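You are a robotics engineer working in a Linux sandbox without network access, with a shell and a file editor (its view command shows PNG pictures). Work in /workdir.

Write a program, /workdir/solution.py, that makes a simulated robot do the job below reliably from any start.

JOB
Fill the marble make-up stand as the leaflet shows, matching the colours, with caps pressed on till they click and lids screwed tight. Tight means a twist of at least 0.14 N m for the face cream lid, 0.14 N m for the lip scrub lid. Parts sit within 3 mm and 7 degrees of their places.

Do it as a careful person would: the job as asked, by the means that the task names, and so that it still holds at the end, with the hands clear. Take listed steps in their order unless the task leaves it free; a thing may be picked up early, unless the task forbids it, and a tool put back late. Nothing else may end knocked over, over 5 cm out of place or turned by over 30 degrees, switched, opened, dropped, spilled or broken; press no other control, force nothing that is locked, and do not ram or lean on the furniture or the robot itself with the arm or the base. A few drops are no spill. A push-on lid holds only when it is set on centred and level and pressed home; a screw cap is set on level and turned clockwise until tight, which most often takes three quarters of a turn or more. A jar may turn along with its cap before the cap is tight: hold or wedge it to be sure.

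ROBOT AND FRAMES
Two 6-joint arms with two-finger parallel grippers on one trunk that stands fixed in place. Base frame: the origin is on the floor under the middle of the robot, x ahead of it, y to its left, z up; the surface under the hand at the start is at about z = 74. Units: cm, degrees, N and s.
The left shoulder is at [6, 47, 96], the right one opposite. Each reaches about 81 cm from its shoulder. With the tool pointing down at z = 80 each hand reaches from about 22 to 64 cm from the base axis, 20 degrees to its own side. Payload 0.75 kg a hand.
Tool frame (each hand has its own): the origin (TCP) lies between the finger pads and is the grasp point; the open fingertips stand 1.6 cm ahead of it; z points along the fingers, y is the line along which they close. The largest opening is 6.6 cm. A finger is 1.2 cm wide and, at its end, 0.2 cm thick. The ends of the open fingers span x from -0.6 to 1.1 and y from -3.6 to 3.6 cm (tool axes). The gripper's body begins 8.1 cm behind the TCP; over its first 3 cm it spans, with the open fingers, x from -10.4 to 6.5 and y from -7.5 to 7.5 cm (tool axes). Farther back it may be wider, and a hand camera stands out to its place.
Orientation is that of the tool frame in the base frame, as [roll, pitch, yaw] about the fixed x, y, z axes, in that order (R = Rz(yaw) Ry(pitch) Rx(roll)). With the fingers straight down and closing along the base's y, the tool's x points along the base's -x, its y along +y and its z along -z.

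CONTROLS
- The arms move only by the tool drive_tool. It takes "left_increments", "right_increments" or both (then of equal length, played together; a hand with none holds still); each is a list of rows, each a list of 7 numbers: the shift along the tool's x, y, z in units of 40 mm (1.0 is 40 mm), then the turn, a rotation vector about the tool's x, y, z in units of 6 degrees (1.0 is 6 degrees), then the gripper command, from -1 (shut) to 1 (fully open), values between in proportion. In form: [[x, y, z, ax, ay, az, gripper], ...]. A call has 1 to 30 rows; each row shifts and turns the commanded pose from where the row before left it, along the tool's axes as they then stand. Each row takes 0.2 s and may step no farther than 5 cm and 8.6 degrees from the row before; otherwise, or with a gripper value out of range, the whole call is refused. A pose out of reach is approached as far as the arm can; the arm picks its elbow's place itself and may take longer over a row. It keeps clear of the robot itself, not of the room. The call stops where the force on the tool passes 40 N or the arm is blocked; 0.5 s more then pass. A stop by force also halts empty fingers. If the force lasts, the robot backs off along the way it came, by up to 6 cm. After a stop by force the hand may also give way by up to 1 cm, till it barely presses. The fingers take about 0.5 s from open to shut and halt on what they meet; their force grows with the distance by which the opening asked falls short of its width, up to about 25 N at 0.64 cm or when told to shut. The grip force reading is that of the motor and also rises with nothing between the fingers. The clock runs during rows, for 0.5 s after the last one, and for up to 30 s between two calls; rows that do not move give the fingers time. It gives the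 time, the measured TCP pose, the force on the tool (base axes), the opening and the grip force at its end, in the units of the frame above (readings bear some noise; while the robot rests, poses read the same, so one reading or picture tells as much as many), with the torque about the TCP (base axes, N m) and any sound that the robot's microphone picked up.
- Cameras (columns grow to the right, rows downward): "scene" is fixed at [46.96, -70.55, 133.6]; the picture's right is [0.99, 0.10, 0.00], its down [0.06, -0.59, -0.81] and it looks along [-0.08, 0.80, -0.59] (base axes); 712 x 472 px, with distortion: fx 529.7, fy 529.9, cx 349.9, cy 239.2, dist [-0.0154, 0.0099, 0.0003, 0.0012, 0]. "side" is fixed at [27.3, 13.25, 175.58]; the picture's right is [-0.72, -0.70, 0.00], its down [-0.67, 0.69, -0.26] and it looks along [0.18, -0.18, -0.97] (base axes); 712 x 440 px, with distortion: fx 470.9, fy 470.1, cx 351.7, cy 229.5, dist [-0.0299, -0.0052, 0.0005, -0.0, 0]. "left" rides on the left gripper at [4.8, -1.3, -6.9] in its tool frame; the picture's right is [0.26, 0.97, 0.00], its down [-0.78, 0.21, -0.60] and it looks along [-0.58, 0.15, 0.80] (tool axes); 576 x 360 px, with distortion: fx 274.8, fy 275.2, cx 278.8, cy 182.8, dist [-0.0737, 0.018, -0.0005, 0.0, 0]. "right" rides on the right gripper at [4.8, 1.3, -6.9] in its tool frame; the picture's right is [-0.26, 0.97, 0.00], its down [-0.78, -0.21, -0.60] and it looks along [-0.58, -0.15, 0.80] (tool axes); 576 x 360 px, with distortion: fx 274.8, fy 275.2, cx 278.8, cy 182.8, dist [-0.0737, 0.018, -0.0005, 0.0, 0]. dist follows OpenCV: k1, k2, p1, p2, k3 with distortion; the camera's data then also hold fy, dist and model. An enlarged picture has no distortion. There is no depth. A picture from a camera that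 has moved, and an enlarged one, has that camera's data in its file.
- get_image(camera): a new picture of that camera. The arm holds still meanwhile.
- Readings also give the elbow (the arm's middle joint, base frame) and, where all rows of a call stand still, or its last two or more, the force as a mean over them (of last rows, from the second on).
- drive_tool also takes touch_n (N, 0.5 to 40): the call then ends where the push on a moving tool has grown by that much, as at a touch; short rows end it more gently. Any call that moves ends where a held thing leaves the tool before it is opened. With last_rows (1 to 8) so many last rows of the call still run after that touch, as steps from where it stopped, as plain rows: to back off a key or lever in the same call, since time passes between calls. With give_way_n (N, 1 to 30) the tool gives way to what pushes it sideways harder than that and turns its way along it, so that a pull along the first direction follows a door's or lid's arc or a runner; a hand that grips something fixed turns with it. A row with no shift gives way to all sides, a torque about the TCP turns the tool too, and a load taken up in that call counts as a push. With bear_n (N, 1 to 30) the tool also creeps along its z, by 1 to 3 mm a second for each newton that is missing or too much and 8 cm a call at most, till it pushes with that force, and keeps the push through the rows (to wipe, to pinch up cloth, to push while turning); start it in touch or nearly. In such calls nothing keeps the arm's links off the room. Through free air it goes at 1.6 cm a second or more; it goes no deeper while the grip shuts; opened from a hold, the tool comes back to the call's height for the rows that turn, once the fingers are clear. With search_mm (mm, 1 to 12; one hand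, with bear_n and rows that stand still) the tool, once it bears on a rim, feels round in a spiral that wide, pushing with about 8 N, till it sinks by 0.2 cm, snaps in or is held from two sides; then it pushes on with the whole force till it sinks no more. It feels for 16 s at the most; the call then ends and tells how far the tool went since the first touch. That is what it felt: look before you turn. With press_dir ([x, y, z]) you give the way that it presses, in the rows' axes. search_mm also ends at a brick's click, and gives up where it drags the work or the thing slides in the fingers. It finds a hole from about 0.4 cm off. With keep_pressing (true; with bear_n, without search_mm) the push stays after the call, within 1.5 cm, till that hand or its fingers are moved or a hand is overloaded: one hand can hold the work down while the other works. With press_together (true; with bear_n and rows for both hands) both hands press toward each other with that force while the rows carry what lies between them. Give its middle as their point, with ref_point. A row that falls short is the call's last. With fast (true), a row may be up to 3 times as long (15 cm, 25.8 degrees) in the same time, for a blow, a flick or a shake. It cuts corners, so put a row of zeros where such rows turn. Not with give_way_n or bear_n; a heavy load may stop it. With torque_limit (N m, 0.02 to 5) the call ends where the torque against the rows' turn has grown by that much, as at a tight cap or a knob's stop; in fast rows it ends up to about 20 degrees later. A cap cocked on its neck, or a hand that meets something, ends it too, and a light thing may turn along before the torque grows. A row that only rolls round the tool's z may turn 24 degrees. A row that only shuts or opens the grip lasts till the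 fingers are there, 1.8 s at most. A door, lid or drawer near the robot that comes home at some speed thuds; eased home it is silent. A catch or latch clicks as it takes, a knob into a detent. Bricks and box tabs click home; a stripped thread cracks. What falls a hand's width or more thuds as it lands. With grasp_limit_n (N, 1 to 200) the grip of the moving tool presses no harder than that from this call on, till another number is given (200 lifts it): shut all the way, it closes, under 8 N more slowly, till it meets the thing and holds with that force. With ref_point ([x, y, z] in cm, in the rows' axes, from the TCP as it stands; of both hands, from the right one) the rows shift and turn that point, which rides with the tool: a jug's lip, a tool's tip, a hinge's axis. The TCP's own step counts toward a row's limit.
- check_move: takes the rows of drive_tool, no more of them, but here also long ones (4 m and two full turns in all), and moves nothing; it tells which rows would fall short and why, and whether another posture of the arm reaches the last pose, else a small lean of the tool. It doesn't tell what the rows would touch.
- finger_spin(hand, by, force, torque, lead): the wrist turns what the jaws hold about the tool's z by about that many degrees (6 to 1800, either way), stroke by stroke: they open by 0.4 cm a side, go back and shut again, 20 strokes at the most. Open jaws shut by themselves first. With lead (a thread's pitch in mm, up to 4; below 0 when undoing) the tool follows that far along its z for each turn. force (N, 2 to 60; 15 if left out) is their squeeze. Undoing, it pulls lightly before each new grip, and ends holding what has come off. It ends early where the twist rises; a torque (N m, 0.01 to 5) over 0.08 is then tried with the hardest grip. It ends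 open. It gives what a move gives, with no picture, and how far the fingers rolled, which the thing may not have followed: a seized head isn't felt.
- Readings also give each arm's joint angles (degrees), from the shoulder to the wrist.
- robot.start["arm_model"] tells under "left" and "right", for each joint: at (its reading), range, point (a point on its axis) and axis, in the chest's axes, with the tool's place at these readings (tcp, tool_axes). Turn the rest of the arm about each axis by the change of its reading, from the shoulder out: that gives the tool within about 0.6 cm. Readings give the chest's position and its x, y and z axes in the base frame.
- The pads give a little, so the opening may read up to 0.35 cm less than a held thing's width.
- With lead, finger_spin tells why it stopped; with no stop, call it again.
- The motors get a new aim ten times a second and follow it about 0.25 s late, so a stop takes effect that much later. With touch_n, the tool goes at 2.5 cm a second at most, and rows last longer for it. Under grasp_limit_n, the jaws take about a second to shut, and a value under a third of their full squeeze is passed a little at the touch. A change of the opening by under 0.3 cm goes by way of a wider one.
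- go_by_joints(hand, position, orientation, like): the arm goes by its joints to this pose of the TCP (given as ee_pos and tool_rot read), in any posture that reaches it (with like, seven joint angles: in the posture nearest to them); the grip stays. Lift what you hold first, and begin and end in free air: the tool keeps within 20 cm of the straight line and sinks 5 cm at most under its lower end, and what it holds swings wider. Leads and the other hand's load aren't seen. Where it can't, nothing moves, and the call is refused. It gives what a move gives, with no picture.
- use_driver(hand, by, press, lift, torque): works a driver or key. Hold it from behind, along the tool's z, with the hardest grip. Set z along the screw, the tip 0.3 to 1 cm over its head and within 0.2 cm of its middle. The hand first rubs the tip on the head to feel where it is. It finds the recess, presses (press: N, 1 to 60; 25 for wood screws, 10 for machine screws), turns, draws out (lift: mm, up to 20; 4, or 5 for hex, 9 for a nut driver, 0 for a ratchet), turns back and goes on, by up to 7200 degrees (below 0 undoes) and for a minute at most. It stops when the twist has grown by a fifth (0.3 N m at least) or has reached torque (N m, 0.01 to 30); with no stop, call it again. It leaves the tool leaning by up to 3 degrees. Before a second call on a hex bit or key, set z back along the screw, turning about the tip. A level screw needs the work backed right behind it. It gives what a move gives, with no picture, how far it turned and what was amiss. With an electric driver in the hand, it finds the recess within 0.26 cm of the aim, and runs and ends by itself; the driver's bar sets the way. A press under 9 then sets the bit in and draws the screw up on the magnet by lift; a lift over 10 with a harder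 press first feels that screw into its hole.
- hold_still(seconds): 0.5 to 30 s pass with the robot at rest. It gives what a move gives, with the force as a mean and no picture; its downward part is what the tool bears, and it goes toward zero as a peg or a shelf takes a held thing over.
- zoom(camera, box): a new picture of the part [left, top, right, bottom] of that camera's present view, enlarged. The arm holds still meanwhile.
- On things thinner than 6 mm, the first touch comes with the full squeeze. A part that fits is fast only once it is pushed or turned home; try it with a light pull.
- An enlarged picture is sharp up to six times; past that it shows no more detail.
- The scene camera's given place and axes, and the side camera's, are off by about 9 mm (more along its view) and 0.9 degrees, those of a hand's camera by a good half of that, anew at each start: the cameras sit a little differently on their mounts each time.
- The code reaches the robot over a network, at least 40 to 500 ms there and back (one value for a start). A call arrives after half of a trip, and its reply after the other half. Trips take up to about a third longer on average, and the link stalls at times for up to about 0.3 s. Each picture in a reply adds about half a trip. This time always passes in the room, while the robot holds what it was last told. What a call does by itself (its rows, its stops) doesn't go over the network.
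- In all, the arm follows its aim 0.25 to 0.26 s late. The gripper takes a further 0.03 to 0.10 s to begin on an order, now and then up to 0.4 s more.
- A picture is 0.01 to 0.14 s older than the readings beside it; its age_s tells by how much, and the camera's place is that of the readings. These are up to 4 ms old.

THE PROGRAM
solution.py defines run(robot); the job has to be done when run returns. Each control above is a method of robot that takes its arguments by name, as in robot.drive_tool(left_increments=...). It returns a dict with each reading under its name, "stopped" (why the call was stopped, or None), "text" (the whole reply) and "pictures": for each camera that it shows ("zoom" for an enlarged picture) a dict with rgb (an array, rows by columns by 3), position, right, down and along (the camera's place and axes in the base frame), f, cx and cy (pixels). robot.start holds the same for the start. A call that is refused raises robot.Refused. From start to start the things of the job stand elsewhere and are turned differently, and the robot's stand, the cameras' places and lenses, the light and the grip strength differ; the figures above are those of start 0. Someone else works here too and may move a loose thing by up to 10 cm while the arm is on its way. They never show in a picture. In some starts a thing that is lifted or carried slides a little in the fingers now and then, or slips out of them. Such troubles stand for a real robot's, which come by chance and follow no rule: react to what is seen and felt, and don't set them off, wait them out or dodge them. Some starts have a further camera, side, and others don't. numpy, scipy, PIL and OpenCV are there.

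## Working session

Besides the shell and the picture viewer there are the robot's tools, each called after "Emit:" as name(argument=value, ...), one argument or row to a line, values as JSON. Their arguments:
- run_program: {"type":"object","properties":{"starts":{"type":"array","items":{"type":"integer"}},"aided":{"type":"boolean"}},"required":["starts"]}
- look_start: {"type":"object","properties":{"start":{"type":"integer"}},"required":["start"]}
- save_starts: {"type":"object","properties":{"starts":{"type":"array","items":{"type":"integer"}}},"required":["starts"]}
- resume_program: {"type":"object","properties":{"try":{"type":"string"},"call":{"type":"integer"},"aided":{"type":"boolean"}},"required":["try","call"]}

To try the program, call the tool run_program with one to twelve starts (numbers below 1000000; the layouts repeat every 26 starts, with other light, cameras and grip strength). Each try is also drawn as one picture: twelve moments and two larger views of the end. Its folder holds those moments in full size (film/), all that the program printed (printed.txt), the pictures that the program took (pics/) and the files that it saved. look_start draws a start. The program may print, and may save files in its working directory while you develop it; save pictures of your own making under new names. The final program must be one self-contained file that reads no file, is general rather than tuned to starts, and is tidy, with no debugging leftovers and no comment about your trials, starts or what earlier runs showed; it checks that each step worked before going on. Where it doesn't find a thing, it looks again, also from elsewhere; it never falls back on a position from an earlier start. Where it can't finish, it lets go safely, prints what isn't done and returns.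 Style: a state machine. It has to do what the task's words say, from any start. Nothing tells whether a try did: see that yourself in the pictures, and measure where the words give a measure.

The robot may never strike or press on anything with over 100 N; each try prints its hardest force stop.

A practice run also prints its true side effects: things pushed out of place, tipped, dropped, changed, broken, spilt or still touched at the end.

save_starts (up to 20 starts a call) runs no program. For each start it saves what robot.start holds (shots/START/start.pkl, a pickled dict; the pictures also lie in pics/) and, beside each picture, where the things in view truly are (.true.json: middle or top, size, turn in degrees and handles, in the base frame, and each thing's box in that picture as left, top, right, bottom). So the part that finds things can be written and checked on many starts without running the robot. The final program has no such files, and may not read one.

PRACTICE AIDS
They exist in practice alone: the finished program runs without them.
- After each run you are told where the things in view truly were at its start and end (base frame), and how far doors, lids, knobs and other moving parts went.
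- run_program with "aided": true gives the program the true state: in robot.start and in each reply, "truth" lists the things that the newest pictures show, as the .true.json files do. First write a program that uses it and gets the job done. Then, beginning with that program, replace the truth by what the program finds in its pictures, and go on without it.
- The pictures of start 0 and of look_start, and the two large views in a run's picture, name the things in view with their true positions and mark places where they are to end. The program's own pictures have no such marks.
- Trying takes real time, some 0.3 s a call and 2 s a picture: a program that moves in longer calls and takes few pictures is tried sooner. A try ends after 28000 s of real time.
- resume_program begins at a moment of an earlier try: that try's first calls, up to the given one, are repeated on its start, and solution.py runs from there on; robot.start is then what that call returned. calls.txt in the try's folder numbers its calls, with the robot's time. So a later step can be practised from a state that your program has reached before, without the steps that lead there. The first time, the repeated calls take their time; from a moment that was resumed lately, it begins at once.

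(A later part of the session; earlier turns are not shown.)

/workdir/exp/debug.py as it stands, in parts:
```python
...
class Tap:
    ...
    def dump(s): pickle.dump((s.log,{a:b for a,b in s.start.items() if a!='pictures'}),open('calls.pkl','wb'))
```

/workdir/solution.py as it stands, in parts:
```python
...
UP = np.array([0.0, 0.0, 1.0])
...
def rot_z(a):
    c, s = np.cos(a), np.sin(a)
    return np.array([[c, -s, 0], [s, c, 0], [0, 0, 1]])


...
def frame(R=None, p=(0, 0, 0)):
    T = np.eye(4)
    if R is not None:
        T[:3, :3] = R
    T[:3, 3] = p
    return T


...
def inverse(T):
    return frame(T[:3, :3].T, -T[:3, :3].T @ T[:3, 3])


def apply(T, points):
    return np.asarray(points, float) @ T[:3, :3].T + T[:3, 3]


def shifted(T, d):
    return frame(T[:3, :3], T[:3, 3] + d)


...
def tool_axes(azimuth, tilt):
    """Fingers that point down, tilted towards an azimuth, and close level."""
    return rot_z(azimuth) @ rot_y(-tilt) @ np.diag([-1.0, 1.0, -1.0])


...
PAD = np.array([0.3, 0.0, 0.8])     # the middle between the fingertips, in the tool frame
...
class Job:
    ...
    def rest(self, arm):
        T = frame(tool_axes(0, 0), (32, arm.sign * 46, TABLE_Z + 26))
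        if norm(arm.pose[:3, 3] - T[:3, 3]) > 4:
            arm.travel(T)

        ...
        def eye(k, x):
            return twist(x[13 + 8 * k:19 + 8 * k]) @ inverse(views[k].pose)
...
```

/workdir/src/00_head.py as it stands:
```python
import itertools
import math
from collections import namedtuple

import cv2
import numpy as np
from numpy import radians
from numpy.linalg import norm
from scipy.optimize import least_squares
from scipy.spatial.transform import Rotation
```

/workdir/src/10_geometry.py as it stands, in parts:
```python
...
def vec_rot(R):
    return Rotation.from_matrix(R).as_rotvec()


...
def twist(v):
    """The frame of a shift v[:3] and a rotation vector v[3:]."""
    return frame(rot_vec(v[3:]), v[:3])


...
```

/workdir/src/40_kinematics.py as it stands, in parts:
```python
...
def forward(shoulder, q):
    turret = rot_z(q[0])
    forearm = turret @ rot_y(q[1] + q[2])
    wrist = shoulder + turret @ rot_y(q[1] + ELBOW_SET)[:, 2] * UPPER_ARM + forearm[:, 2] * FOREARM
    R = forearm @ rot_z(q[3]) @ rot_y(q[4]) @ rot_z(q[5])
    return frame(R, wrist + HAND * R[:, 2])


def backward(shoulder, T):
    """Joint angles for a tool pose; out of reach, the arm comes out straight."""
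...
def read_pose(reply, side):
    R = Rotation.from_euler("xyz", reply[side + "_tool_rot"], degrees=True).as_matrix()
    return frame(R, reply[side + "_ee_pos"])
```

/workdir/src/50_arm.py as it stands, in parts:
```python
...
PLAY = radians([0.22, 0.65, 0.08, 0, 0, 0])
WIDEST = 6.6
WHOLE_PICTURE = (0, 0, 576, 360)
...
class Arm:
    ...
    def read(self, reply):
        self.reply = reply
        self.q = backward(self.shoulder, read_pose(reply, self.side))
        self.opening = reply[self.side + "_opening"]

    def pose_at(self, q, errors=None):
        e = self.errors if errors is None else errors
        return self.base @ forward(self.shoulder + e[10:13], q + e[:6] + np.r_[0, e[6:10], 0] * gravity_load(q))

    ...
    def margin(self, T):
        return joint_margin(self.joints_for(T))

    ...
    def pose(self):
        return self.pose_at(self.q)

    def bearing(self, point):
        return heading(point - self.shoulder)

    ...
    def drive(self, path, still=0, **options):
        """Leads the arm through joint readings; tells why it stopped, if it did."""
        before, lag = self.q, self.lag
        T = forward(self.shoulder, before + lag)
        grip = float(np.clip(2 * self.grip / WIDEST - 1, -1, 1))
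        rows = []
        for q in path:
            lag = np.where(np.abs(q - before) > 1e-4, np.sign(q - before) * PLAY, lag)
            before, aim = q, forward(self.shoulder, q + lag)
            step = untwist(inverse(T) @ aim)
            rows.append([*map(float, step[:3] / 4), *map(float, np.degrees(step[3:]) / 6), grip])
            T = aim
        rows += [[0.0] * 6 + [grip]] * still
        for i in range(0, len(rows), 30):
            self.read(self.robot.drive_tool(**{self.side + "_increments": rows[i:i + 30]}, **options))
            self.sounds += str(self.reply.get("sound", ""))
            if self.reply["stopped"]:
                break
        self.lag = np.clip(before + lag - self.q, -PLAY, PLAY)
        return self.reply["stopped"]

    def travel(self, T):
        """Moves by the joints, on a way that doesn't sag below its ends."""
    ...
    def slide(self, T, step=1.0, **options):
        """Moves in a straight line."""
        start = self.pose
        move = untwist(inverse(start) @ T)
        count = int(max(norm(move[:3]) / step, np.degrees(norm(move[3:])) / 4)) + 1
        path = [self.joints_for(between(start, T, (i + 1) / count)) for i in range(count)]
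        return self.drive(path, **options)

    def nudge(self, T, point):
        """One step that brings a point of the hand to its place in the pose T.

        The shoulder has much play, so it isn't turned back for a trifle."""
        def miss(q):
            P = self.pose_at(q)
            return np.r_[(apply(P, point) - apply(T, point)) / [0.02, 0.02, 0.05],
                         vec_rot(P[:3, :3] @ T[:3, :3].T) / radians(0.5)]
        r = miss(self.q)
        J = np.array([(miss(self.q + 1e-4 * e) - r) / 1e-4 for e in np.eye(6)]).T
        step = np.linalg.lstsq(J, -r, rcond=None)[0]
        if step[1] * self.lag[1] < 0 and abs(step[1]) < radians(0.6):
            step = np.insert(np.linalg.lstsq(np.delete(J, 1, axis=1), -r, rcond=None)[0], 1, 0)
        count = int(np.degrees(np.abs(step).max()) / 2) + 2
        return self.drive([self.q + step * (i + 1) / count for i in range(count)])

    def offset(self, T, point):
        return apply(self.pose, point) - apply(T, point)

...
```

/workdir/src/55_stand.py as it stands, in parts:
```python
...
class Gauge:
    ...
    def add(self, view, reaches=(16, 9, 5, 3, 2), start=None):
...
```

```bash
cd /workdir && cat > an30.py <<'E'
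from dev import *
log,start=pickle.load(open('runs/010_start1/calls.pkl','rb'))
print(list(log[5][2].keys()))
print(start['arm_model']['left']['point'][:3])
def jac(sh,q):
    T=forward(sh,q);J=np.zeros((6,6))
    for i in range(6):
        d=np.zeros(6);d[i]=1e-5;P=forward(sh,q+d);J[:3,i]=(P[:3,3]-T[:3,3])/1e-5/100;J[3:,i]=vec_rot(P[:3,:3]@T[:3,:3].T)/1e-5
    return J
def series(log,start,side):
    sh=np.add(start['chest position'],start['arm_model'][side]['point'][1]);C=read_pose(start,side);out=[]
    for i,(n,k,r) in enumerate(log):
        rows=k.get(side+'_increments')
        if not rows: continue
        for w in rows: C=C@twist(np.r_[np.array(w[:3])*4,radians(np.array(w[3:6])*6)])
        q=backward(sh,read_pose(r,side));qc=backward(sh,C);W=np.r_[r[side+'_contact_force'],r[side+'_torque']]
        out.append(dict(i=i,t=r['time_s'],n=len(rows),q=q,qc=qc,W=W,tau=jac(sh,q).T@W,C=C.copy(),P=read_pose(r,side),stop=r['stopped'],text=r['text']))
    return out
if __name__=='__main__':
  for side,(a,b) in (('left',(20,245)),('right',(521,560))):
    S=series(log,start,side)
    for e in S:
        if (e['t']>a and e['t']<b): print(e['i'],e['t'],e['n'],'e',np.degrees(e['qc']-e['q']),'tau',e['tau'],'d',(e['C']-e['P'])[:3,3]*10)
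E
python3 an30.py | cut -c1-200 | awk 'NR<=2 || NR>14'
```

```text
['stopped', 'text', 'time_s', 'left_ee_pos', 'left_tool_rot', 'left_contact_force', 'left_torque', 'left_opening', 'left_grip_force', 'left_joint angles', 'left_elbow', 'right_ee_pos', 'right_tool_rot
[[6.0, 47.0, -4.81], [6.0, 47.0, 0.0], [6.0, 47.0, 0.0]]
16 79.1 25 e [-0.43 -1.07 -0.55  0.19  0.19  0.34] tau [-0.29  1.63 -0.19 -0.13 -1.06 -0.08] d [-2.03 -3.   13.32]
17 84.3 21 e [ 0.33 -0.92  0.24 -0.15 -0.18  0.39] tau [-0.82 -0.17 -3.29  0.18 -1.88  0.02] d [1.82 1.76 7.15]
18 89.7 18 e [-0.39 -0.43 -0.99 -0.13  0.16  0.28] tau [ 0.27  2.6   1.68  0.1  -0.09 -0.11] d [-1.02 -4.64  8.81]
19 93.3 14 e [-0.11 -0.45  0.19  0.44  0.09 -0.45] tau [-0.2  -0.52 -2.77 -0.11 -1.45 -0.06] d [-0.78  1.57  1.35]
20 96.4 11 e [-0.04  0.63 -1.09  0.74  0.51 -0.67] tau [-0.37  0.81  3.21 -0.13  1.82  0.05] d [3.98 0.72 1.18]
21 100.4 16 e [-0.23 -0.2   0.2   0.82 -0.45 -0.39] tau [ 0.22  1.64  4.24 -0.09  3.36 -0.04] d [1.02 0.19 1.19]
22 104.0 14 e [-0.26 -1.04  0.    1.1   0.25 -0.41] tau [-0.34  0.09 -2.94 -0.11 -2.2  -0.05] d [-1.27  1.87  8.12]
23 108.1 16 e [-0.68 -0.1  -0.27  1.07  0.71 -0.84] tau [-0.32 -0.4  -2.57 -0.29 -1.45 -0.09] d [-1.28  0.66  1.86]
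46 211.9 19 e [-0.58  0.21 -0.51  0.71 -0.05 -0.35] tau [ 0.05  0.59  3.32  0.06  2.26 -0.03] d [ 1.09 -3.77  0.92]
47 213.7 6 e [-0.52  0.31  0.38  0.58 -0.24 -0.05] tau [ 0.02 -1.72 -1.34 -0.06 -0.27 -0.06] d [-3.36 -1.69 -4.56]
48 214.9 2 e [ 0.05  0.29  0.48  0.76 -0.1  -0.22] tau [-0.35 -2.01 -1.5  -0.14 -0.28 -0.06] d [-1.88  3.67 -4.94]
49 216.0 3 e [ 0.18  0.33  0.35  1.01  0.23 -0.55] tau [-0.16 -2.29 -1.94 -0.11 -0.48 -0.07] d [-1.75  5.45 -4.79]
50 217.0 2 e [ 0.24  0.38  0.21  0.88  0.14 -0.78] tau [-0.35 -1.12 -0.48 -0.09  0.11  0.05] d [-0.75  5.16 -4.41]
51 218.0 2 e [ 0.14  0.2   0.39  0.98 -0.44 -0.84] tau [-0.18 -1.31 -0.28 -0.11  0.31 -0.09] d [ 0.08  3.97 -3.41]
52 219.0 2 e [-0.31  0.13 -0.2   1.07 -0.27 -0.91] tau [0.02 0.59 3.22 0.04 1.89 0.03] d [ 1.54 -0.89 -0.12]
53 220.0 2 e [-0.28  0.04 -0.27  0.69 -0.15 -0.38] tau [0.36 0.1  1.41 0.17 0.98 0.08] d [ 1.52 -1.6   0.93]
54 221.0 2 e [ 0.18  0.03 -0.47  0.62  0.26 -0.05] tau [-0.36  0.91  2.11 -0.07  1.16 -0.06] d [3.27 1.82 1.87]
55 222.0 2 e [ 0.22  0.05 -0.3   0.95 -0.19 -0.49] tau [-0.7   0.62  2.88 -0.15  1.7  -0.01] d [4.12 2.8  1.07]
56 223.0 2 e [ 0.06 -0.01 -0.04  1.39  0.12 -1.13] tau [ 0.1  -0.25  0.2  -0.03  0.3  -0.02] d [1.58 3.6  0.1 ]
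57 224.0 2 e [-0.36  0.04  0.06  1.1  -0.01 -0.74] tau [ 0.43 -0.05  1.62  0.16  1.02  0.05] d [-0.62 -0.11 -0.64]
58 225.0 2 e [-0.32 -0.03  0.3   0.78  0.05 -0.34] tau [ 0.18 -0.66 -0.24  0.07  0.14  0.  ] d [-2.26  0.2  -1.26]
59 225.9 2 e [ 0.13 -0.01  0.37  0.4   0.14  0.1 ] tau [ 0.28 -0.94 -0.77  0.08 -0.26  0.04] d [-1.58  3.19 -1.75]
60 226.9 2 e [ 0.09 -0.    0.46  1.12  0.01 -0.81] tau [-0.34 -1.1  -0.61 -0.1  -0.07 -0.03] d [-1.21  4.58 -2.26]
61 228.0 2 e [-0.31  0.03  0.23  1.21  0.19 -1.14] tau [ 0.21 -0.82 -0.36  0.1  -0.06  0.06] d [-1.91  1.3  -1.49]
62 229.6 4 e [-0.28 -0.05  0.29  0.7   0.07 -0.56] tau [ 0.8  -0.86 -0.58  0.21 -0.03  0.02] d [-2.11  0.3  -0.99]
63 231.2 4 e [-0.32 -0.05  0.27  0.99  0.15 -0.7 ] tau [ 0.06 -1.81 -0.94  0.16  0.01  0.08] d [-2.11  0.7  -0.99]
64 234.2 12 e [-0.48 -1.01 -0.53  0.85  0.46 -0.56] tau [-0.06  1.59 -0.2  -0.02 -0.67  0.07] d [ 1.23 -2.44 11.36]
65 239.3 22 e [-0.63 -0.31  0.57  0.85 -0.54 -0.46] tau [0.72 2.24 4.14 0.35 4.08 0.1 ] d [-1.5  -3.44  0.37]
66 241.2 7 e [-0.36 -0.68  2.16  0.63 -1.46 -0.45] tau [ 0.55 -0.86  0.    0.26  0.52  0.06] d [-2.99 -0.2  -4.22]
230 521.1 12 e [-0.35 -1.43 -0.26  0.11 -0.39  0.3 ] tau [ 0.81  3.3   1.77  0.08  0.14 -0.07] d [ 5.26  2.13 16.59]
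231 524.6 14 e [-0.28  0.01 -0.05  0.08 -0.21 -0.21] tau [1.76 1.53 3.94 0.25 3.78 0.03] d [ 2.79 -1.36  0.53]
232 526.6 7 e [ 0.18  0.13  0.42 -0.01 -0.35 -0.07] tau [-0.08 -1.89 -1.63  0.1  -0.76  0.06] d [-2.08  0.61 -3.67]
235 536.3 3 e [ 0.24 -0.04  0.32 -0.27 -0.66  0.26] tau [ 0.44  1.06  2.5   0.    2.24 -0.07] d [-0.61  1.71 -1.12]
236 537.3 2 e [ 0.26 -0.31  0.72 -0.32 -1.05  0.4 ] tau [-0.04  1.67  4.09 -0.16  3.63 -0.01] d [-0.39  1.88 -0.12]
237 538.5 2 e [ 0.15 -0.56  0.17  0.07 -0.14 -0.05] tau [-0.7   0.57  0.1  -0.21 -0.23 -0.04] d [-0.44  2.12  5.4 ]
238 539.5 2 e [-0.29 -1.65  0.54  0.25 -0.41 -0.6 ] tau [-0.57 -1.44 -4.81  0.01 -4.43  0.04] d [ 4.23  0.59 15.47]
239 540.5 2 e [-0.39 -1.81  0.87  0.23 -0.58 -0.64] tau [-0.8  -0.84 -4.21  0.08 -4.1   0.11] d [ 4.75 -0.6  15.48]
240 541.5 2 e [-0.41 -1.9   1.06  0.23 -0.66 -0.52] tau [-0.49 -0.01 -2.38  0.   -2.61  0.1 ] d [ 4.66 -1.01 15.35]
241 542.3 1 e [-0.36 -0.44  0.67  0.03 -0.16 -0.29] tau [-0.14 -1.91 -2.4   0.08 -1.55  0.06] d [ 1.98 -3.52  1.  ]
242 543.2 1 e [-0.37 -0.28  0.96  0.13 -0.66 -0.4 ] tau [ 0.28 -2.11 -1.76  0.29 -0.76  0.13] d [ 1.95 -3.52 -2.07]
243 544.0 1 e [-0.36 -0.14  1.05  0.16 -0.74 -0.45] tau [-0.38 -1.99 -0.98  0.1  -0.    0.11] d [ 1.42 -3.71 -4.07]
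244 544.9 1 e [-0.36 -0.    1.01  0.19 -0.69 -0.5 ] tau [ 0.62 -2.77 -1.92  0.34 -0.59  0.09] d [ 1.09 -3.9  -5.37]
245 545.6 1 e [-0.38  0.01  0.97  0.2  -0.62 -0.54] tau [ 0.12 -2.33 -1.39  0.21 -0.27  0.1 ] d [ 1.16 -4.1  -5.25]
246 546.4 1 e [-0.35  0.05  0.77  0.24 -0.36 -0.43] tau [-0.18 -2.74 -1.91  0.08 -0.62  0.07] d [ 0.73 -3.88 -4.7 ]
247 547.2 1 e [-0.36 -0.08  1.    0.22 -0.72 -0.42] tau [ 0.48 -1.34 -0.24  0.18  0.44  0.04] d [ 1.26 -3.7  -4.36]
248 548.0 1 e [-0.35  0.09  0.79  0.22 -0.41 -0.4 ] tau [-0.33 -2.06 -1.28 -0.01 -0.3   0.07] d [ 0.65 -3.97 -5.22]
249 548.8 1 e [-0.34 -0.21  1.16  0.1  -0.81 -0.33] tau [ 0.49 -1.37 -0.22  0.16  0.49  0.08] d [ 1.27 -3.9  -3.88]
250 549.5 1 e [-0.35 -0.37  0.89  0.11 -0.85 -0.33] tau [ 0.58  1.76  3.94 -0.05  3.24  0.08] d [ 2.68 -2.65 -0.47]
251 550.3 1 e [-0.31 -0.12  1.15  0.01 -0.8  -0.24] tau [ 0.73 -0.39  2.44  0.18  2.71  0.08] d [ 0.95 -4.13 -4.77]
252 551.1 1 e [-0.31  0.38  1.13 -0.03 -0.82 -0.28] tau [ 0.34 -5.39 -3.05  0.33 -0.44  0.09] d [ -0.07  -5.32 -10.19]
253 551.9 1 e [-0.29  0.6   1.15 -0.08 -0.98 -0.28] tau [ 0.45 -4.12 -0.41  0.28  1.68  0.11] d [ -0.32  -5.54 -12.6 ]
254 552.9 1 e [-0.3  -1.11  1.98  0.09 -1.31 -0.26] tau [ 0.18 -1.05 -0.73  0.07 -0.19  0.02] d [ 1.51 -3.21  1.66]
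255 559.1 4 e [-0.27 -1.07  2.01  0.19 -1.03 -0.3 ] tau [-0.15 -0.73 -0.5   0.09 -0.15  0.03] d [ 0.21 -3.61  0.86]
```

```bash
cd /workdir && python3 - <<'E'
import re
s=open('src/50_arm.py').read()
s=s.replace("""        self.lag = np.clip(before + lag - self.q, -PLAY, PLAY)
""","""        self.lag = lag
""")
a=s.index('    def nudge(');b=s.index('    def offset(')
s=s[:a]+'''    def jacobian(self, point):
        """How a point of the hand shifts, and how the hand turns, with each joint."""
        P = self.pose
        moved = [self.pose_at(self.q + 1e-4 * e) for e in np.eye(6)]
        return np.array([np.r_[apply(M, point) - apply(P, point), vec_rot(M[:3, :3] @ P[:3, :3].T)] for M in moved]).T / 1e-4

    def nudge(self, T, point, drop, slack=0.0):
        """One step down, which also steers a point of the hand over its place in the pose T.

        The shoulder has much play, so it is never turned back; the wrist makes up for it."""
        J, miss = self.jacobian(point), -self.offset(T, point)[:2]
        miss *= GAIN * np.clip(1 - slack / (norm(miss) + 1e-9), 0, 1)
        turn = 0.5 * vec_rot(T[:3, :3] @ self.pose[:3, :3].T)
        weights = 1 / np.r_[0.01, 0.01, 0.03, [radians(0.5)] * 3]
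        plain = np.linalg.solve(J, [0, 0, -drop, 0, 0, 0])
        damping = 1 / radians(DAMP)
        low = np.r_[-np.inf, 0, [-np.inf] * 4]
        step = lsq_linear(np.vstack([J * weights[:, None], np.diag(damping)]),
                          np.r_[np.r_[miss, -drop, turn] * weights, plain * damping], (low, np.inf)).x
        return self.drive([self.q + step / 2, self.q + step])

'''+s[b:]
s=s.replace('WIDEST = 6.6','GAIN = 0.8\nDAMP = np.array([1, 0.15, 0.4, 1, 1, 1])\nWIDEST = 6.6')
open('src/50_arm.py','w').write(s)
s=open('src/00_head.py').read().replace('import least_squares','import least_squares, lsq_linear');open('src/00_head.py','w').write(s)
E
cat > exp/e8.py <<'E'
def run(robot):
    global GAIN
    robot=Tap(robot);job=Job(robot);foot=PAD+np.array([0,0,3.]);out=[]
    for a in job.arms: job.rest(a)
    for arm in job.arms:
        for x,y,tilt,sw in ((58,16,10,0),(58,6,20,10),(60,0,35,-10),(38,10,10,30),(50,30,5,-40)):
            p=np.array([x,y*arm.sign,88.]);R=tool_axes(arm.bearing(p)+arm.sign*radians(sw),radians(tilt));T=frame(R,p-R@PAD)
            while arm.margin(T)<1: tilt+=5;R=tool_axes(arm.bearing(p)+arm.sign*radians(sw),radians(tilt));T=frame(R,p-R@PAD)
            foot=apply(inverse(T),p-UP*4);b=rot_z(-arm.bearing(p))
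            for GAIN in (.6,.9):
                arm.travel(shifted(T,UP*7));arm.slide(shifted(T,UP*3));L=[]
                for k in range(30):
                    d=arm.offset(T,foot);L.append(np.r_[b@d*10,np.degrees(norm(vec_rot(arm.pose[:3,:3]@T[:3,:3].T)))])
                    if d[2]<-1.5: break
                    arm.nudge(T,foot,.25)
                out.append(np.array(L));L=np.array(L)
                print(arm.side,x,y,tilt,GAIN,'q',np.degrees(arm.q).round());
                for i,n in enumerate('rtza'): print('   ',n,' '.join('%5.1f'%v for v in L[:,i]))
        job.rest(arm)
    robot.dump();print('\n'*900)
E
cat src/*.py exp/debug.py exp/e8.py > solution.py
```

```text
(no output)
```

Emit:
run_program(
  starts=[1],
  aided=true,
)

```text
start 1: the program ran to its end; ended at 536 s after 457 calls; force stops 0; side effects: none; picture: runs/011_start1/film.png
truly, at the start (base frame, cm): marble make-up stand middle [53.4, 6.4, 75.5], turned -96.0 degrees; red lipstick middle [50.3, 24.2, 77.2], turned -84.0 degrees; orange lipstick middle [36.5, 36.0, 77.2], turned -80.0 degrees; pink lipstick middle [46.5, 26.6, 77.2], turned -94.0 degrees; purple lipstick middle [55.5, 27.8, 77.2], turned -111.0 degrees; brown lipstick middle [36.0, 30.4, 77.2], turned -90.0 degrees; face cream pot middle [59.5, -18.3, 75.8], turned -85.0 degrees; lip scrub pot middle [61.2, 27.6, 75.8], turned -71.0 degrees; powder brush middle [65.3, -16.4, 78.1], turned -78.0 degrees; red lipstick cap middle [54.7, -22.4, 75.9], turned -97.0 degrees; orange lipstick cap middle [41.4, -15.6, 75.9], turned -62.0 degrees; pink lipstick cap middle [36.4, -17.2, 75.9], turned -85.0 degrees; purple lipstick cap middle [42.1, -22.3, 75.9], turned -70.0 degrees; brown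 lipstick cap middle [48.4, -15.7, 75.9], turned -84.0 degrees; face cream lid middle [61.6, 40.0, 74.7], turned -87.0 degrees; lip scrub lid middle [57.8, -30.6, 74.7], turned -89.0 degrees
truly, at the end (base frame, cm): marble make-up stand middle [53.4, 6.4, 75.5], turned -96.0 degrees; red lipstick middle [50.3, 24.2, 77.2], turned -84.0 degrees; orange lipstick middle [36.5, 36.0, 77.2], turned -80.0 degrees; pink lipstick middle [46.5, 26.6, 77.2], turned -94.0 degrees; purple lipstick middle [55.5, 27.8, 77.2], turned -111.0 degrees; brown lipstick middle [36.0, 30.4, 77.2], turned -90.0 degrees; face cream pot middle [59.5, -18.3, 75.8], turned -85.0 degrees; lip scrub pot middle [61.2, 27.6, 75.8], turned -71.0 degrees; powder brush middle [65.3, -16.4, 78.1], turned -78.0 degrees; red lipstick cap middle [54.7, -22.4, 75.9], turned -97.0 degrees; orange lipstick cap middle [41.4, -15.6, 75.9], turned -62.0 degrees; pink lipstick cap middle [36.4, -17.2, 75.9], turned -85.0 degrees; purple lipstick cap middle [42.1, -22.3, 75.9], turned -70.0 degrees; brown lipstick cap middle [48.4, -15.7, 75.9], turned -84.0 degrees; face cream lid middle [61.6, 40.0, 74.7], turned -87.0 degrees; lip scrub lid middle [57.8, -30.6, 74.7], turned -89.0 degrees
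   0.5   0.6   0.4
    t   0.6  -0.7  -0.6  -0.4  -0.2  -0.3   0.9   1.0  -0.1  -0.3   0.1  -0.1  -0.3  -0.0   0.3   0.3   0.2   0.3  -0.6  -0.8  -0.3
    z  35.9  31.5  30.3  27.0  23.5  21.4  19.8  17.2  15.0  12.8  10.0   8.4   5.1   3.1   0.6  -1.3  -4.1  -5.9  -8.2 -12.1 -15.0
    a   0.5   0.3   0.2   0.2   0.3   0.4   0.3   0.3   0.2   0.2   0.2   0.3   0.1   0.1   0.2   0.2   0.2   0.2   0.1   0.3   0.2
right 50 30 5 0.6 q [ 20.  27.  88.   3.  61. -43.]
    r   2.7   1.8   0.8   0.4  -1.1  -0.4  -0.1   0.3   0.4   0.1   0.6  -0.4  -0.1   0.3  -0.1  -0.9   0.6   0.8   1.3  -0.1  -0.5
    t   0.6   0.7   0.1  -0.1  -0.3  -0.2  -0.3  -0.4   0.2   0.0  -0.0  -0.0  -0.2  -0.3   0.2   0.4   0.1   0.4   0.2   0.3  -1.5
    z  33.6  30.6  27.6  25.2  22.5  20.2  17.7  15.9  13.0  10.5   8.4   5.5   3.5   0.5  -2.1  -4.5  -6.2  -9.3 -10.9 -13.8 -16.3
    a   0.3   0.2   0.2   0.2   0.3   0.3   0.3   0.3   0.2   0.4   0.3   0.3   0.3   0.5   0.4   0.5   0.4   0.5   0.4   0.5   0.6
right 50 30 5 0.9 q [ 20.  27.  88.   4.  61. -43.]
    r   2.6   1.0  -0.1   0.9  -0.0  -0.3   0.0  -0.2   0.5  -0.2  -0.1  -0.1  -0.5   0.2  -0.5  -0.1   0.2   1.0  -0.0   0.2  -0.5  -0.1
    t  -0.6   0.2   0.2   0.3   0.1  -0.0  -0.2  -0.2  -0.4   1.2   0.6  -0.6  -0.5   0.3   0.2   0.1  -0.1   0.2   0.2   0.2  -0.1   0.1
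    z  35.3  31.8  28.9  26.9  23.4  21.6  19.3  16.5  14.4  11.5   8.7   7.4   4.0   1.5  -0.7  -2.9  -6.4  -7.5  -9.9 -12.4 -14.7 -16.8
    a   0.5   0.3   0.4   0.3   0.3   0.3   0.3   0.4   0.4   0.7   0.4   0.2   0.3   0.3   0.5   0.2   0.2   0.2   0.1   0.1   0.1   0.1
```

```bash
cd /workdir && grep -v '^$' runs/011_start1/printed.txt | cut -c1-150
```

```text
left 58 16 10 0.6 q [-31.  52.  43.   0.  75.  -0.]
    r   0.4  -0.2  -0.2   0.4  -0.1   0.1   0.5  -0.1   0.0   0.5   1.0   0.4  -1.6  -0.4  -0.3   0.1   1.2   0.1   0.3   0.1  -1.4
    t  -0.1  -0.0   0.1   0.1  -0.1  -0.1  -0.1  -0.1   0.2   0.2   0.2   0.1   0.2   0.1   0.1  -0.1   0.1  -0.5  -0.4  -0.2  -1.1
    z  31.2  28.7  26.6  26.1  23.1  21.6  20.2  16.4  15.0  13.7  12.1   9.1   3.5   3.3  -0.1  -2.5  -3.4  -8.9 -11.3 -13.7 -16.8
    a   0.2   0.2   0.2   0.3   0.2   0.1   0.2   0.1   0.1   0.2   0.4   0.3   0.4   0.1   0.3   0.1   0.1   0.2   0.2   0.2   0.4
left 58 16 10 0.9 q [-31.  52.  43.   0.  75.   0.]
    r   1.8   0.2  -0.4  -2.0  -0.5  -0.7  -0.5   3.3  -1.9   0.3   1.0   0.0  -0.6  -0.2   0.6   0.4   0.2   0.3   1.4   0.1
    t   0.2   0.4  -0.3  -0.2  -0.5  -0.4   0.1   1.2   1.1  -0.3  -1.0  -0.2   0.1   0.2   0.1  -0.1   0.4  -0.9   0.4   0.3
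    z  29.9  28.3  24.5  21.3  18.5  17.6  14.9  12.2   8.5   5.1   5.3   0.6  -2.5  -3.1  -3.6  -6.3  -8.3 -11.7 -12.1 -15.5
    a   0.5   0.2   0.1   0.1   0.3   0.1   0.2   0.9   0.4   0.3   0.3   0.3   0.1   0.2   0.3   0.3   0.4   0.2   0.4   0.2
left 58 6 25 0.6 q [-40.  55.  41.   6.  60. -13.]
    r   1.2   1.4   0.8   0.4  -0.1  -1.9   0.4   0.8  -0.2  -0.1  -0.1   1.0   1.4  -0.2  -2.0   0.2   0.7   1.0  -1.2  -1.1  -0.7
    t  -0.5  -0.9   0.3   0.4   0.4  -0.2  -0.5  -0.6  -0.5   0.9   0.1  -0.3  -0.2  -0.2   0.5  -0.2   0.1   1.3   1.2  -0.1  -0.3
    z  33.4  31.4  30.2  25.5  22.8  23.7  19.3  17.9  11.5  10.6   9.3   7.8   6.1   1.2  -2.2  -5.8  -6.3  -6.4 -13.9 -14.1 -15.8
    a   0.5   0.6   0.4   0.4   0.3   0.2   0.2   0.4   0.2   0.2   0.2   0.3   0.4   0.2   0.5   0.1   0.2   0.2   0.2   0.2   0.2
left 58 6 25 0.9 q [-40.  55.  40.   5.  60. -13.]
    r  -0.1   0.1   0.3   0.6  -0.0   1.5   0.1  -0.1   0.2   0.3   0.6  -0.9  -0.3  -1.3  -1.5   1.3   0.7   0.5  -1.1  -0.9   0.4   0.8
    t  -0.2   0.0   0.0  -0.1  -0.2  -0.5  -0.5   0.3   0.1   0.3   0.4  -0.0  -0.6   0.1   0.1  -0.3   0.8   0.9   0.1  -0.3  -0.3  -0.2
    z  32.6  30.8  30.7  27.5  29.3  29.7  24.6  22.3  22.4  21.9  19.6  13.0   8.5   0.7  -3.2  -3.6  -8.6  -8.7 -14.0 -14.4 -14.7 -16.3
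    a   0.6   0.6   0.4   0.5   0.3   0.7   0.3   0.3   0.4   0.4   0.5   0.1   0.2   0.5   0.8   0.2   0.3   0.2   0.4   0.3   0.2   0.1
left 60 0 40 0.6 q [-39.  60.  37. -11.  45.  17.]
    r  -1.1  -1.1   0.6   1.4   0.9  -0.7  -0.4  -0.7  -0.7   0.2   0.4  -0.3   1.3   2.0  -1.9  -0.2   0.4   0.1   0.5   0.6   1.0
    t  -0.5  -0.5  -0.2  -0.2   1.8  -0.3   0.3   0.5   0.4   0.3   0.2  -1.7  -0.2   0.5   0.0  -0.0  -1.1  -0.9  -0.3   0.0   0.1
    z  26.7  27.5  23.2  23.8  21.7  17.1  16.0  11.8  11.6   6.7   6.6   2.2   2.5   2.7  -5.4  -5.5  -5.8  -9.9 -13.1 -14.2 -15.2
    a   0.3   0.3   0.4   0.5   0.5   0.2   0.2   0.2   0.2   0.2   0.2   0.3   0.4   0.6   0.6   0.2   0.3   0.1   0.2   0.1   0.2
left 60 0 40 0.9 q [-39.  59.  39. -11.  43.  18.]
    r   1.2  -0.4   0.2  -0.4   1.2  -0.1   0.2  -1.0  -1.1   1.7   0.4   0.8  -1.3  -1.8   1.9  -0.2  -0.3   0.3  -0.5  -0.2  -0.7  -0.3   0.3   1.8 
    t   0.7  -0.1  -0.1  -0.5  -0.5  -1.1   0.2   0.7   0.4   1.2   0.1  -0.3  -0.8  -0.9   0.7   0.5   0.4   0.4   0.3  -0.2  -2.0  -0.4   0.1   0.2 
    z  42.0  40.3  40.7  33.2  36.5  31.4  30.6  25.1  22.9  20.9  18.2  17.3  12.0   9.5   7.2   4.5   0.9   0.4  -3.1  -3.4  -7.9 -10.5 -11.8 -11.1 
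    a   1.0   0.6   0.7   0.6   1.0   0.7   0.8   0.4   0.3   1.1   0.7   0.8   0.3   0.1   1.0   0.5   0.5   0.7   0.6   0.6   0.3   0.3   0.4   0.8 
left 38 10 10 0.6 q [-51.  27.  89.   6.  55. -35.]
    r  -0.3  -1.3  -0.7   0.1   0.1   0.4   0.2   0.1  -0.6  -0.2  -0.2  -0.0  -0.0   0.3  -0.1  -0.0  -0.4  -0.2   0.3   0.3
    t   1.1   0.8  -1.0  -1.0  -0.1  -0.1  -0.2  -0.2   0.9  -0.2   0.2   0.1  -0.7   0.3   1.1   0.7  -0.6  -0.9  -0.7  -0.6
    z  30.5  27.7  24.3  21.8  19.5  18.0  15.4  13.3  10.5   8.1   5.9   3.0  -0.2  -1.7  -4.2  -7.0  -9.9 -12.8 -14.8 -16.7
    a   0.4   0.3   0.3   0.3   0.1   0.2   0.3   0.3   0.2   0.1   0.2   0.2   0.2   0.3   0.2   0.2   0.2   0.2   0.4   0.4
left 38 10 10 0.9 q [-51.  27.  88.   6.  56. -35.]
    r   3.7   0.8  -0.5   0.0   0.7  -0.2   0.3  -0.2   0.4  -0.4   0.2   0.8  -0.5  -0.2   0.7  -0.5  -0.2  -0.5  -0.5   1.1  -0.4
    t   0.4  -0.3  -0.9   0.4   0.3  -0.2  -0.2  -0.3   0.1   0.6   0.7  -0.0  -0.9  -0.5   0.4   0.5   0.4   0.5  -0.5  -0.7  -0.2
    z  35.3  30.7  29.2  26.2  23.2  21.0  19.3  16.2  13.5  10.1   8.4   6.2   2.4   1.1  -1.1  -3.8  -5.9  -9.2 -11.9 -13.8 -15.8
    a   0.1   0.4   0.7   0.8   0.5   0.5   0.4   0.4   0.5   0.6   0.5   0.5   0.6   0.5   0.4   0.5   0.5   0.5   0.4   0.3   0.2
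left 50 30 5 0.6 q [-20.  27.  89.  -4.  61.  43.]
    r   2.4   1.9   1.1   0.0  -0.4   0.2   0.2  -0.0   0.3   0.0  -0.3   0.7   0.7   0.1  -1.3  -1.3   1.2   0.9   0.6  -0.2  -0.1
    t  -0.3  -0.3   0.7  -0.2  -0.2  -0.3  -0.2  -0.2  -0.2  -0.2  -0.2   0.8   0.8   0.6  -0.4  -0.4   1.1   1.3   0.3   0.2   0.3
    z  32.9  29.7  27.3  24.4  22.8  21.0  18.5  16.3  13.4  10.2   8.8   5.4   3.9   1.9  -1.0  -4.5  -6.2  -8.8 -11.0 -13.2 -15.3
    a   0.5   0.4   0.3   0.2   0.4   0.4   0.4   0.4   0.4   0.4   0.4   0.2   0.2   0.2   0.4   0.6   0.2   0.1   0.2   0.2   0.2
left 50 30 5 0.9 q [-20.  27.  88.  -4.  62.  43.]
    r   3.5  -0.8  -0.0   1.0   0.6   0.3  -0.4  -0.4  -0.2   0.0  -0.0   0.4  -0.0  -0.3  -0.9  -0.2   0.4   0.7   0.9  -0.7  -2.2
    t  -0.1  -0.2  -0.2   1.1   1.1   0.8  -1.0  -1.0  -0.6   0.3   0.2   0.4   0.2  -0.4  -0.4  -0.5  -0.2   0.8   0.7   0.0  -0.8
    z  35.1  30.9  29.2  27.8  24.7  22.7  20.1  18.1  15.6  11.7   9.2   7.9   5.4   2.3  -0.6  -2.1  -5.3  -7.6  -8.8 -11.9 -16.2
    a   0.4   0.6   0.5   0.3   0.3   0.3   0.3   0.5   0.3   0.3   0.3   0.3   0.3   0.2   0.4   0.3   0.4   0.3   0.3   0.1   0.7
right 58 16 10 0.6 q [31. 53. 43.  0. 75. -0.]
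    r   2.2  -0.7  -0.6  -0.3   0.7   1.8  -1.4   0.2   0.8  -0.4  -0.6  -0.0  -1.2   0.5  -0.2   0.5   0.9   0.1  -1.6
    t  -0.2   1.4   0.4   0.4   0.5   0.0  -0.1  -0.2  -0.5  -0.4   0.3   0.3  -0.2  -0.1  -0.1  -0.1  -0.0  -0.6  -0.8
    z  30.9  25.8  26.2  26.4  23.6  23.6  19.9  15.7  14.0   9.3   6.6   4.6  -0.2  -2.9  -6.9  -7.7  -9.7 -12.8 -20.6
    a   0.4   0.1   0.1   0.1   0.3   0.5   0.2   0.1   0.2   0.1   0.1   0.1   0.5   0.2   0.3   0.2   0.1   0.2   0.5
right 58 16 10 0.9 q [31. 52. 43.  0. 75. -0.]
    r   2.3  -1.4   0.6   0.7  -1.0  -0.7   0.7   0.3  -0.4  -0.6  -0.1   0.7  -1.4  -0.4   0.4   0.5   0.7   0.8  -1.8
    t   0.6  -0.3   0.0  -0.1  -0.7   1.1   0.5  -0.3  -0.6  -0.2  -0.2   0.2  -0.0   0.3  -1.0  -0.4   0.9   0.6   0.3
    z  31.8  30.7  31.0  26.2  24.0  17.0  16.2  13.2   9.6   9.5   8.3   7.0  -0.2  -1.8  -4.2  -6.4  -7.5  -8.7 -15.8
    a   0.5   0.3   0.2   0.1   0.5   0.3   0.2   0.2   0.2   0.2   0.2   0.1   0.5   0.4   0.1   0.2   0.1   0.1   0.5
right 58 6 25 0.6 q [40. 54. 42. -5. 58. 13.]
    r   3.5   0.3   1.8   0.5  -0.4  -0.0  -0.6   0.1   0.9   1.1   0.7  -0.2  -1.0  -2.5  -1.6   2.2  -0.3   1.1   0.0   0.0  -0.3  -0.4   1.4   1.2 
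    t  -0.0   0.3  -0.6  -0.1   0.4   0.7   0.6   0.6   0.2   0.4  -0.5  -0.2  -0.1  -0.1  -0.5  -0.5   0.1   0.3   0.4  -0.3  -0.8  -0.8  -0.6  -0.1 
    z  49.9  48.6  48.4  45.3  39.6  39.8  33.6  34.1  31.8  30.1  26.4  26.1  22.3  12.0  14.9  16.1   9.5  10.0   3.5   2.1  -2.6  -2.8  -2.4  -4.6 
    a   1.6   1.2   1.5   1.1   0.8   0.9   0.7   0.9   1.0   1.1   0.9   0.7   0.5   0.2   0.5   1.4   0.4   0.8   0.5   0.5   0.5   0.5   0.8   0.8 
right 58 6 25 0.9 q [40. 55. 42. -6. 59. 14.]
    r   1.8  -0.2  -0.7   1.2   0.4   0.3  -1.0  -0.5   1.0   1.2  -2.3  -1.8   2.1   1.4   0.3  -1.0  -0.7   0.4  -0.5  -0.7  -0.3  -1.4   0.1   3.1 
    t   0.5   0.6   0.6  -0.7  -1.2   0.2   0.6   0.4   0.1   0.3  -0.9   0.3   0.0  -0.1   0.1   0.1   0.2   0.4  -0.5  -0.8  -0.1   0.3  -0.1  -1.3 
    z  43.4  38.8  41.1  40.4  36.5  35.7  28.8  29.1  26.4  24.7  18.3  13.1  13.4  12.3   9.3   5.9   5.8   3.7  -2.6  -4.9  -6.0 -11.3 -14.0 -13.1 
    a   1.1   0.8   0.8   1.2   0.9   0.9   0.5   0.6   0.9   1.0   0.3   0.2   0.9   0.8   0.5   0.2   0.3   0.5   0.5   0.4   0.4   0.1   0.1   0.9 
right 60 0 40 0.6 q [ 39.  60.  36.  11.  45. -17.]
    r  -1.2   0.2  -0.4   0.6   0.1   0.7   1.0  -0.5  -0.9  -0.6   0.5   0.8  -0.2   0.1   0.6  -0.6  -1.7  -0.8   1.4   0.9
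    t  -0.9  -0.1   0.0  -0.1  -0.4  -0.5  -0.6  -0.1   1.2   1.3   1.2  -0.0  -0.8  -0.7  -0.8  -0.9   0.5   1.4   0.8   0.4
    z  25.6  25.9  25.9  26.6  20.5  20.9  17.7  13.0   9.2   7.9   6.4   4.0  -1.8  -3.1  -5.2 -10.4 -11.7 -14.6 -14.3 -17.6
    a   0.5   0.2   0.3   0.1   0.2   0.1   0.1   0.4   0.6   0.5   0.4   0.3   0.3   0.2   0.1   0.4   0.6   0.7   0.3   0.3
right 60 0 40 0.9 q [ 39.  60.  36.  11.  45. -17.]
    r  -0.4  -1.6   1.0  -0.7   0.3  -0.3  -0.6   1.8  -0.4  -1.2  -0.8   1.8  -0.7  -0.7   2.1   0.3  -1.3   1.0   0.2   0.5
    t  -1.4  -0.8  -0.2   0.7   0.6   0.6  -0.5  -1.4  -0.2   0.5   1.8  -0.1   0.2  -0.6  -0.8   0.2   0.3  -0.1   0.4  -0.8
    z  31.2  25.2  24.7  21.0  17.1  16.0  14.7  15.0   9.1   2.8   2.4   1.5  -1.8  -3.4  -3.3  -7.9 -10.3 -12.7 -13.5 -15.4
    a   0.4   0.3   0.5   0.4   0.1   0.2   0.2   0.5   0.3   0.4   0.4   0.4   0.3   0.3   0.5   0.1   0.4   0.4   0.3   0.1
right 38 10 10 0.6 q [51. 27. 89. -6. 56. 35.]
    r   0.4   0.2  -0.8  -0.2  -0.1   0.2  -0.3  -0.1  -0.1   0.4   0.6   0.2  -0.9  -1.5   0.2   0.8   0.0   0.7   0.6   0.2
    t   0.1   0.1   0.0  -0.2   0.2   0.4   0.4  -1.0   0.2   0.4   0.6   0.3   0.1  -0.8  -0.6  -0.2   0.0   0.1   0.3   0.6
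    z  31.2  29.1  25.5  23.5  20.7  18.2  15.9  13.0  10.8   7.9   5.5   2.9  -0.4  -3.0  -4.3  -6.3  -9.0 -11.1 -13.7 -16.5
    a   0.4   0.4   0.3   0.3   0.2   0.2   0.2   0.4   0.4   0.3   0.2   0.2   0.1   0.2   0.1   0.1   0.1   0.1   0.2   0.3
right 38 10 10 0.9 q [51. 27. 89. -6. 56. 35.]
    r   2.3   0.8   0.3  -0.7  -1.1  -1.3   1.8   0.8  -0.3  -0.4   0.2   1.4  -0.1  -0.1  -0.9  -0.7  -0.1   0.1   0.5   0.6   0.4
    t   0.6  -0.7  -0.6  -0.4  -0.2  -0.3   0.9   1.0  -0.1  -0.3   0.1  -0.1  -0.3  -0.0   0.3   0.3   0.2   0.3  -0.6  -0.8  -0.3
    z  35.9  31.5  30.3  27.0  23.5  21.4  19.8  17.2  15.0  12.8  10.0   8.4   5.1   3.1   0.6  -1.3  -4.1  -5.9  -8.2 -12.1 -15.0
    a   0.5   0.3   0.2   0.2   0.3   0.4   0.3   0.3   0.2   0.2   0.2   0.3   0.1   0.1   0.2   0.2   0.2   0.2   0.1   0.3   0.2
right 50 30 5 0.6 q [ 20.  27.  88.   3.  61. -43.]
    r   2.7   1.8   0.8   0.4  -1.1  -0.4  -0.1   0.3   0.4   0.1   0.6  -0.4  -0.1   0.3  -0.1  -0.9   0.6   0.8   1.3  -0.1  -0.5
    t   0.6   0.7   0.1  -0.1  -0.3  -0.2  -0.3  -0.4   0.2   0.0  -0.0  -0.0  -0.2  -0.3   0.2   0.4   0.1   0.4   0.2   0.3  -1.5
    z  33.6  30.6  27.6  25.2  22.5  20.2  17.7  15.9  13.0  10.5   8.4   5.5   3.5   0.5  -2.1  -4.5  -6.2  -9.3 -10.9 -13.8 -16.3
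    a   0.3   0.2   0.2   0.2   0.3   0.3   0.3   0.3   0.2   0.4   0.3   0.3   0.3   0.5   0.4   0.5   0.4   0.5   0.4   0.5   0.6
right 50 30 5 0.9 q [ 20.  27.  88.   4.  61. -43.]
    r   2.6   1.0  -0.1   0.9  -0.0  -0.3   0.0  -0.2   0.5  -0.2  -0.1  -0.1  -0.5   0.2  -0.5  -0.1   0.2   1.0  -0.0   0.2  -0.5  -0.1
    t  -0.6   0.2   0.2   0.3   0.1  -0.0  -0.2  -0.2  -0.4   1.2   0.6  -0.6  -0.5   0.3   0.2   0.1  -0.1   0.2   0.2   0.2  -0.1   0.1
    z  35.3  31.8  28.9  26.9  23.4  21.6  19.3  16.5  14.4  11.5   8.7   7.4   4.0   1.5  -0.7  -2.9  -6.4  -7.5  -9.9 -12.4 -14.7 -16.8
    a   0.5   0.3   0.4   0.3   0.3   0.3   0.3   0.4   0.4   0.7   0.4   0.2   0.3   0.3   0.5   0.2   0.2   0.2   0.1   0.1   0.1   0.1
```

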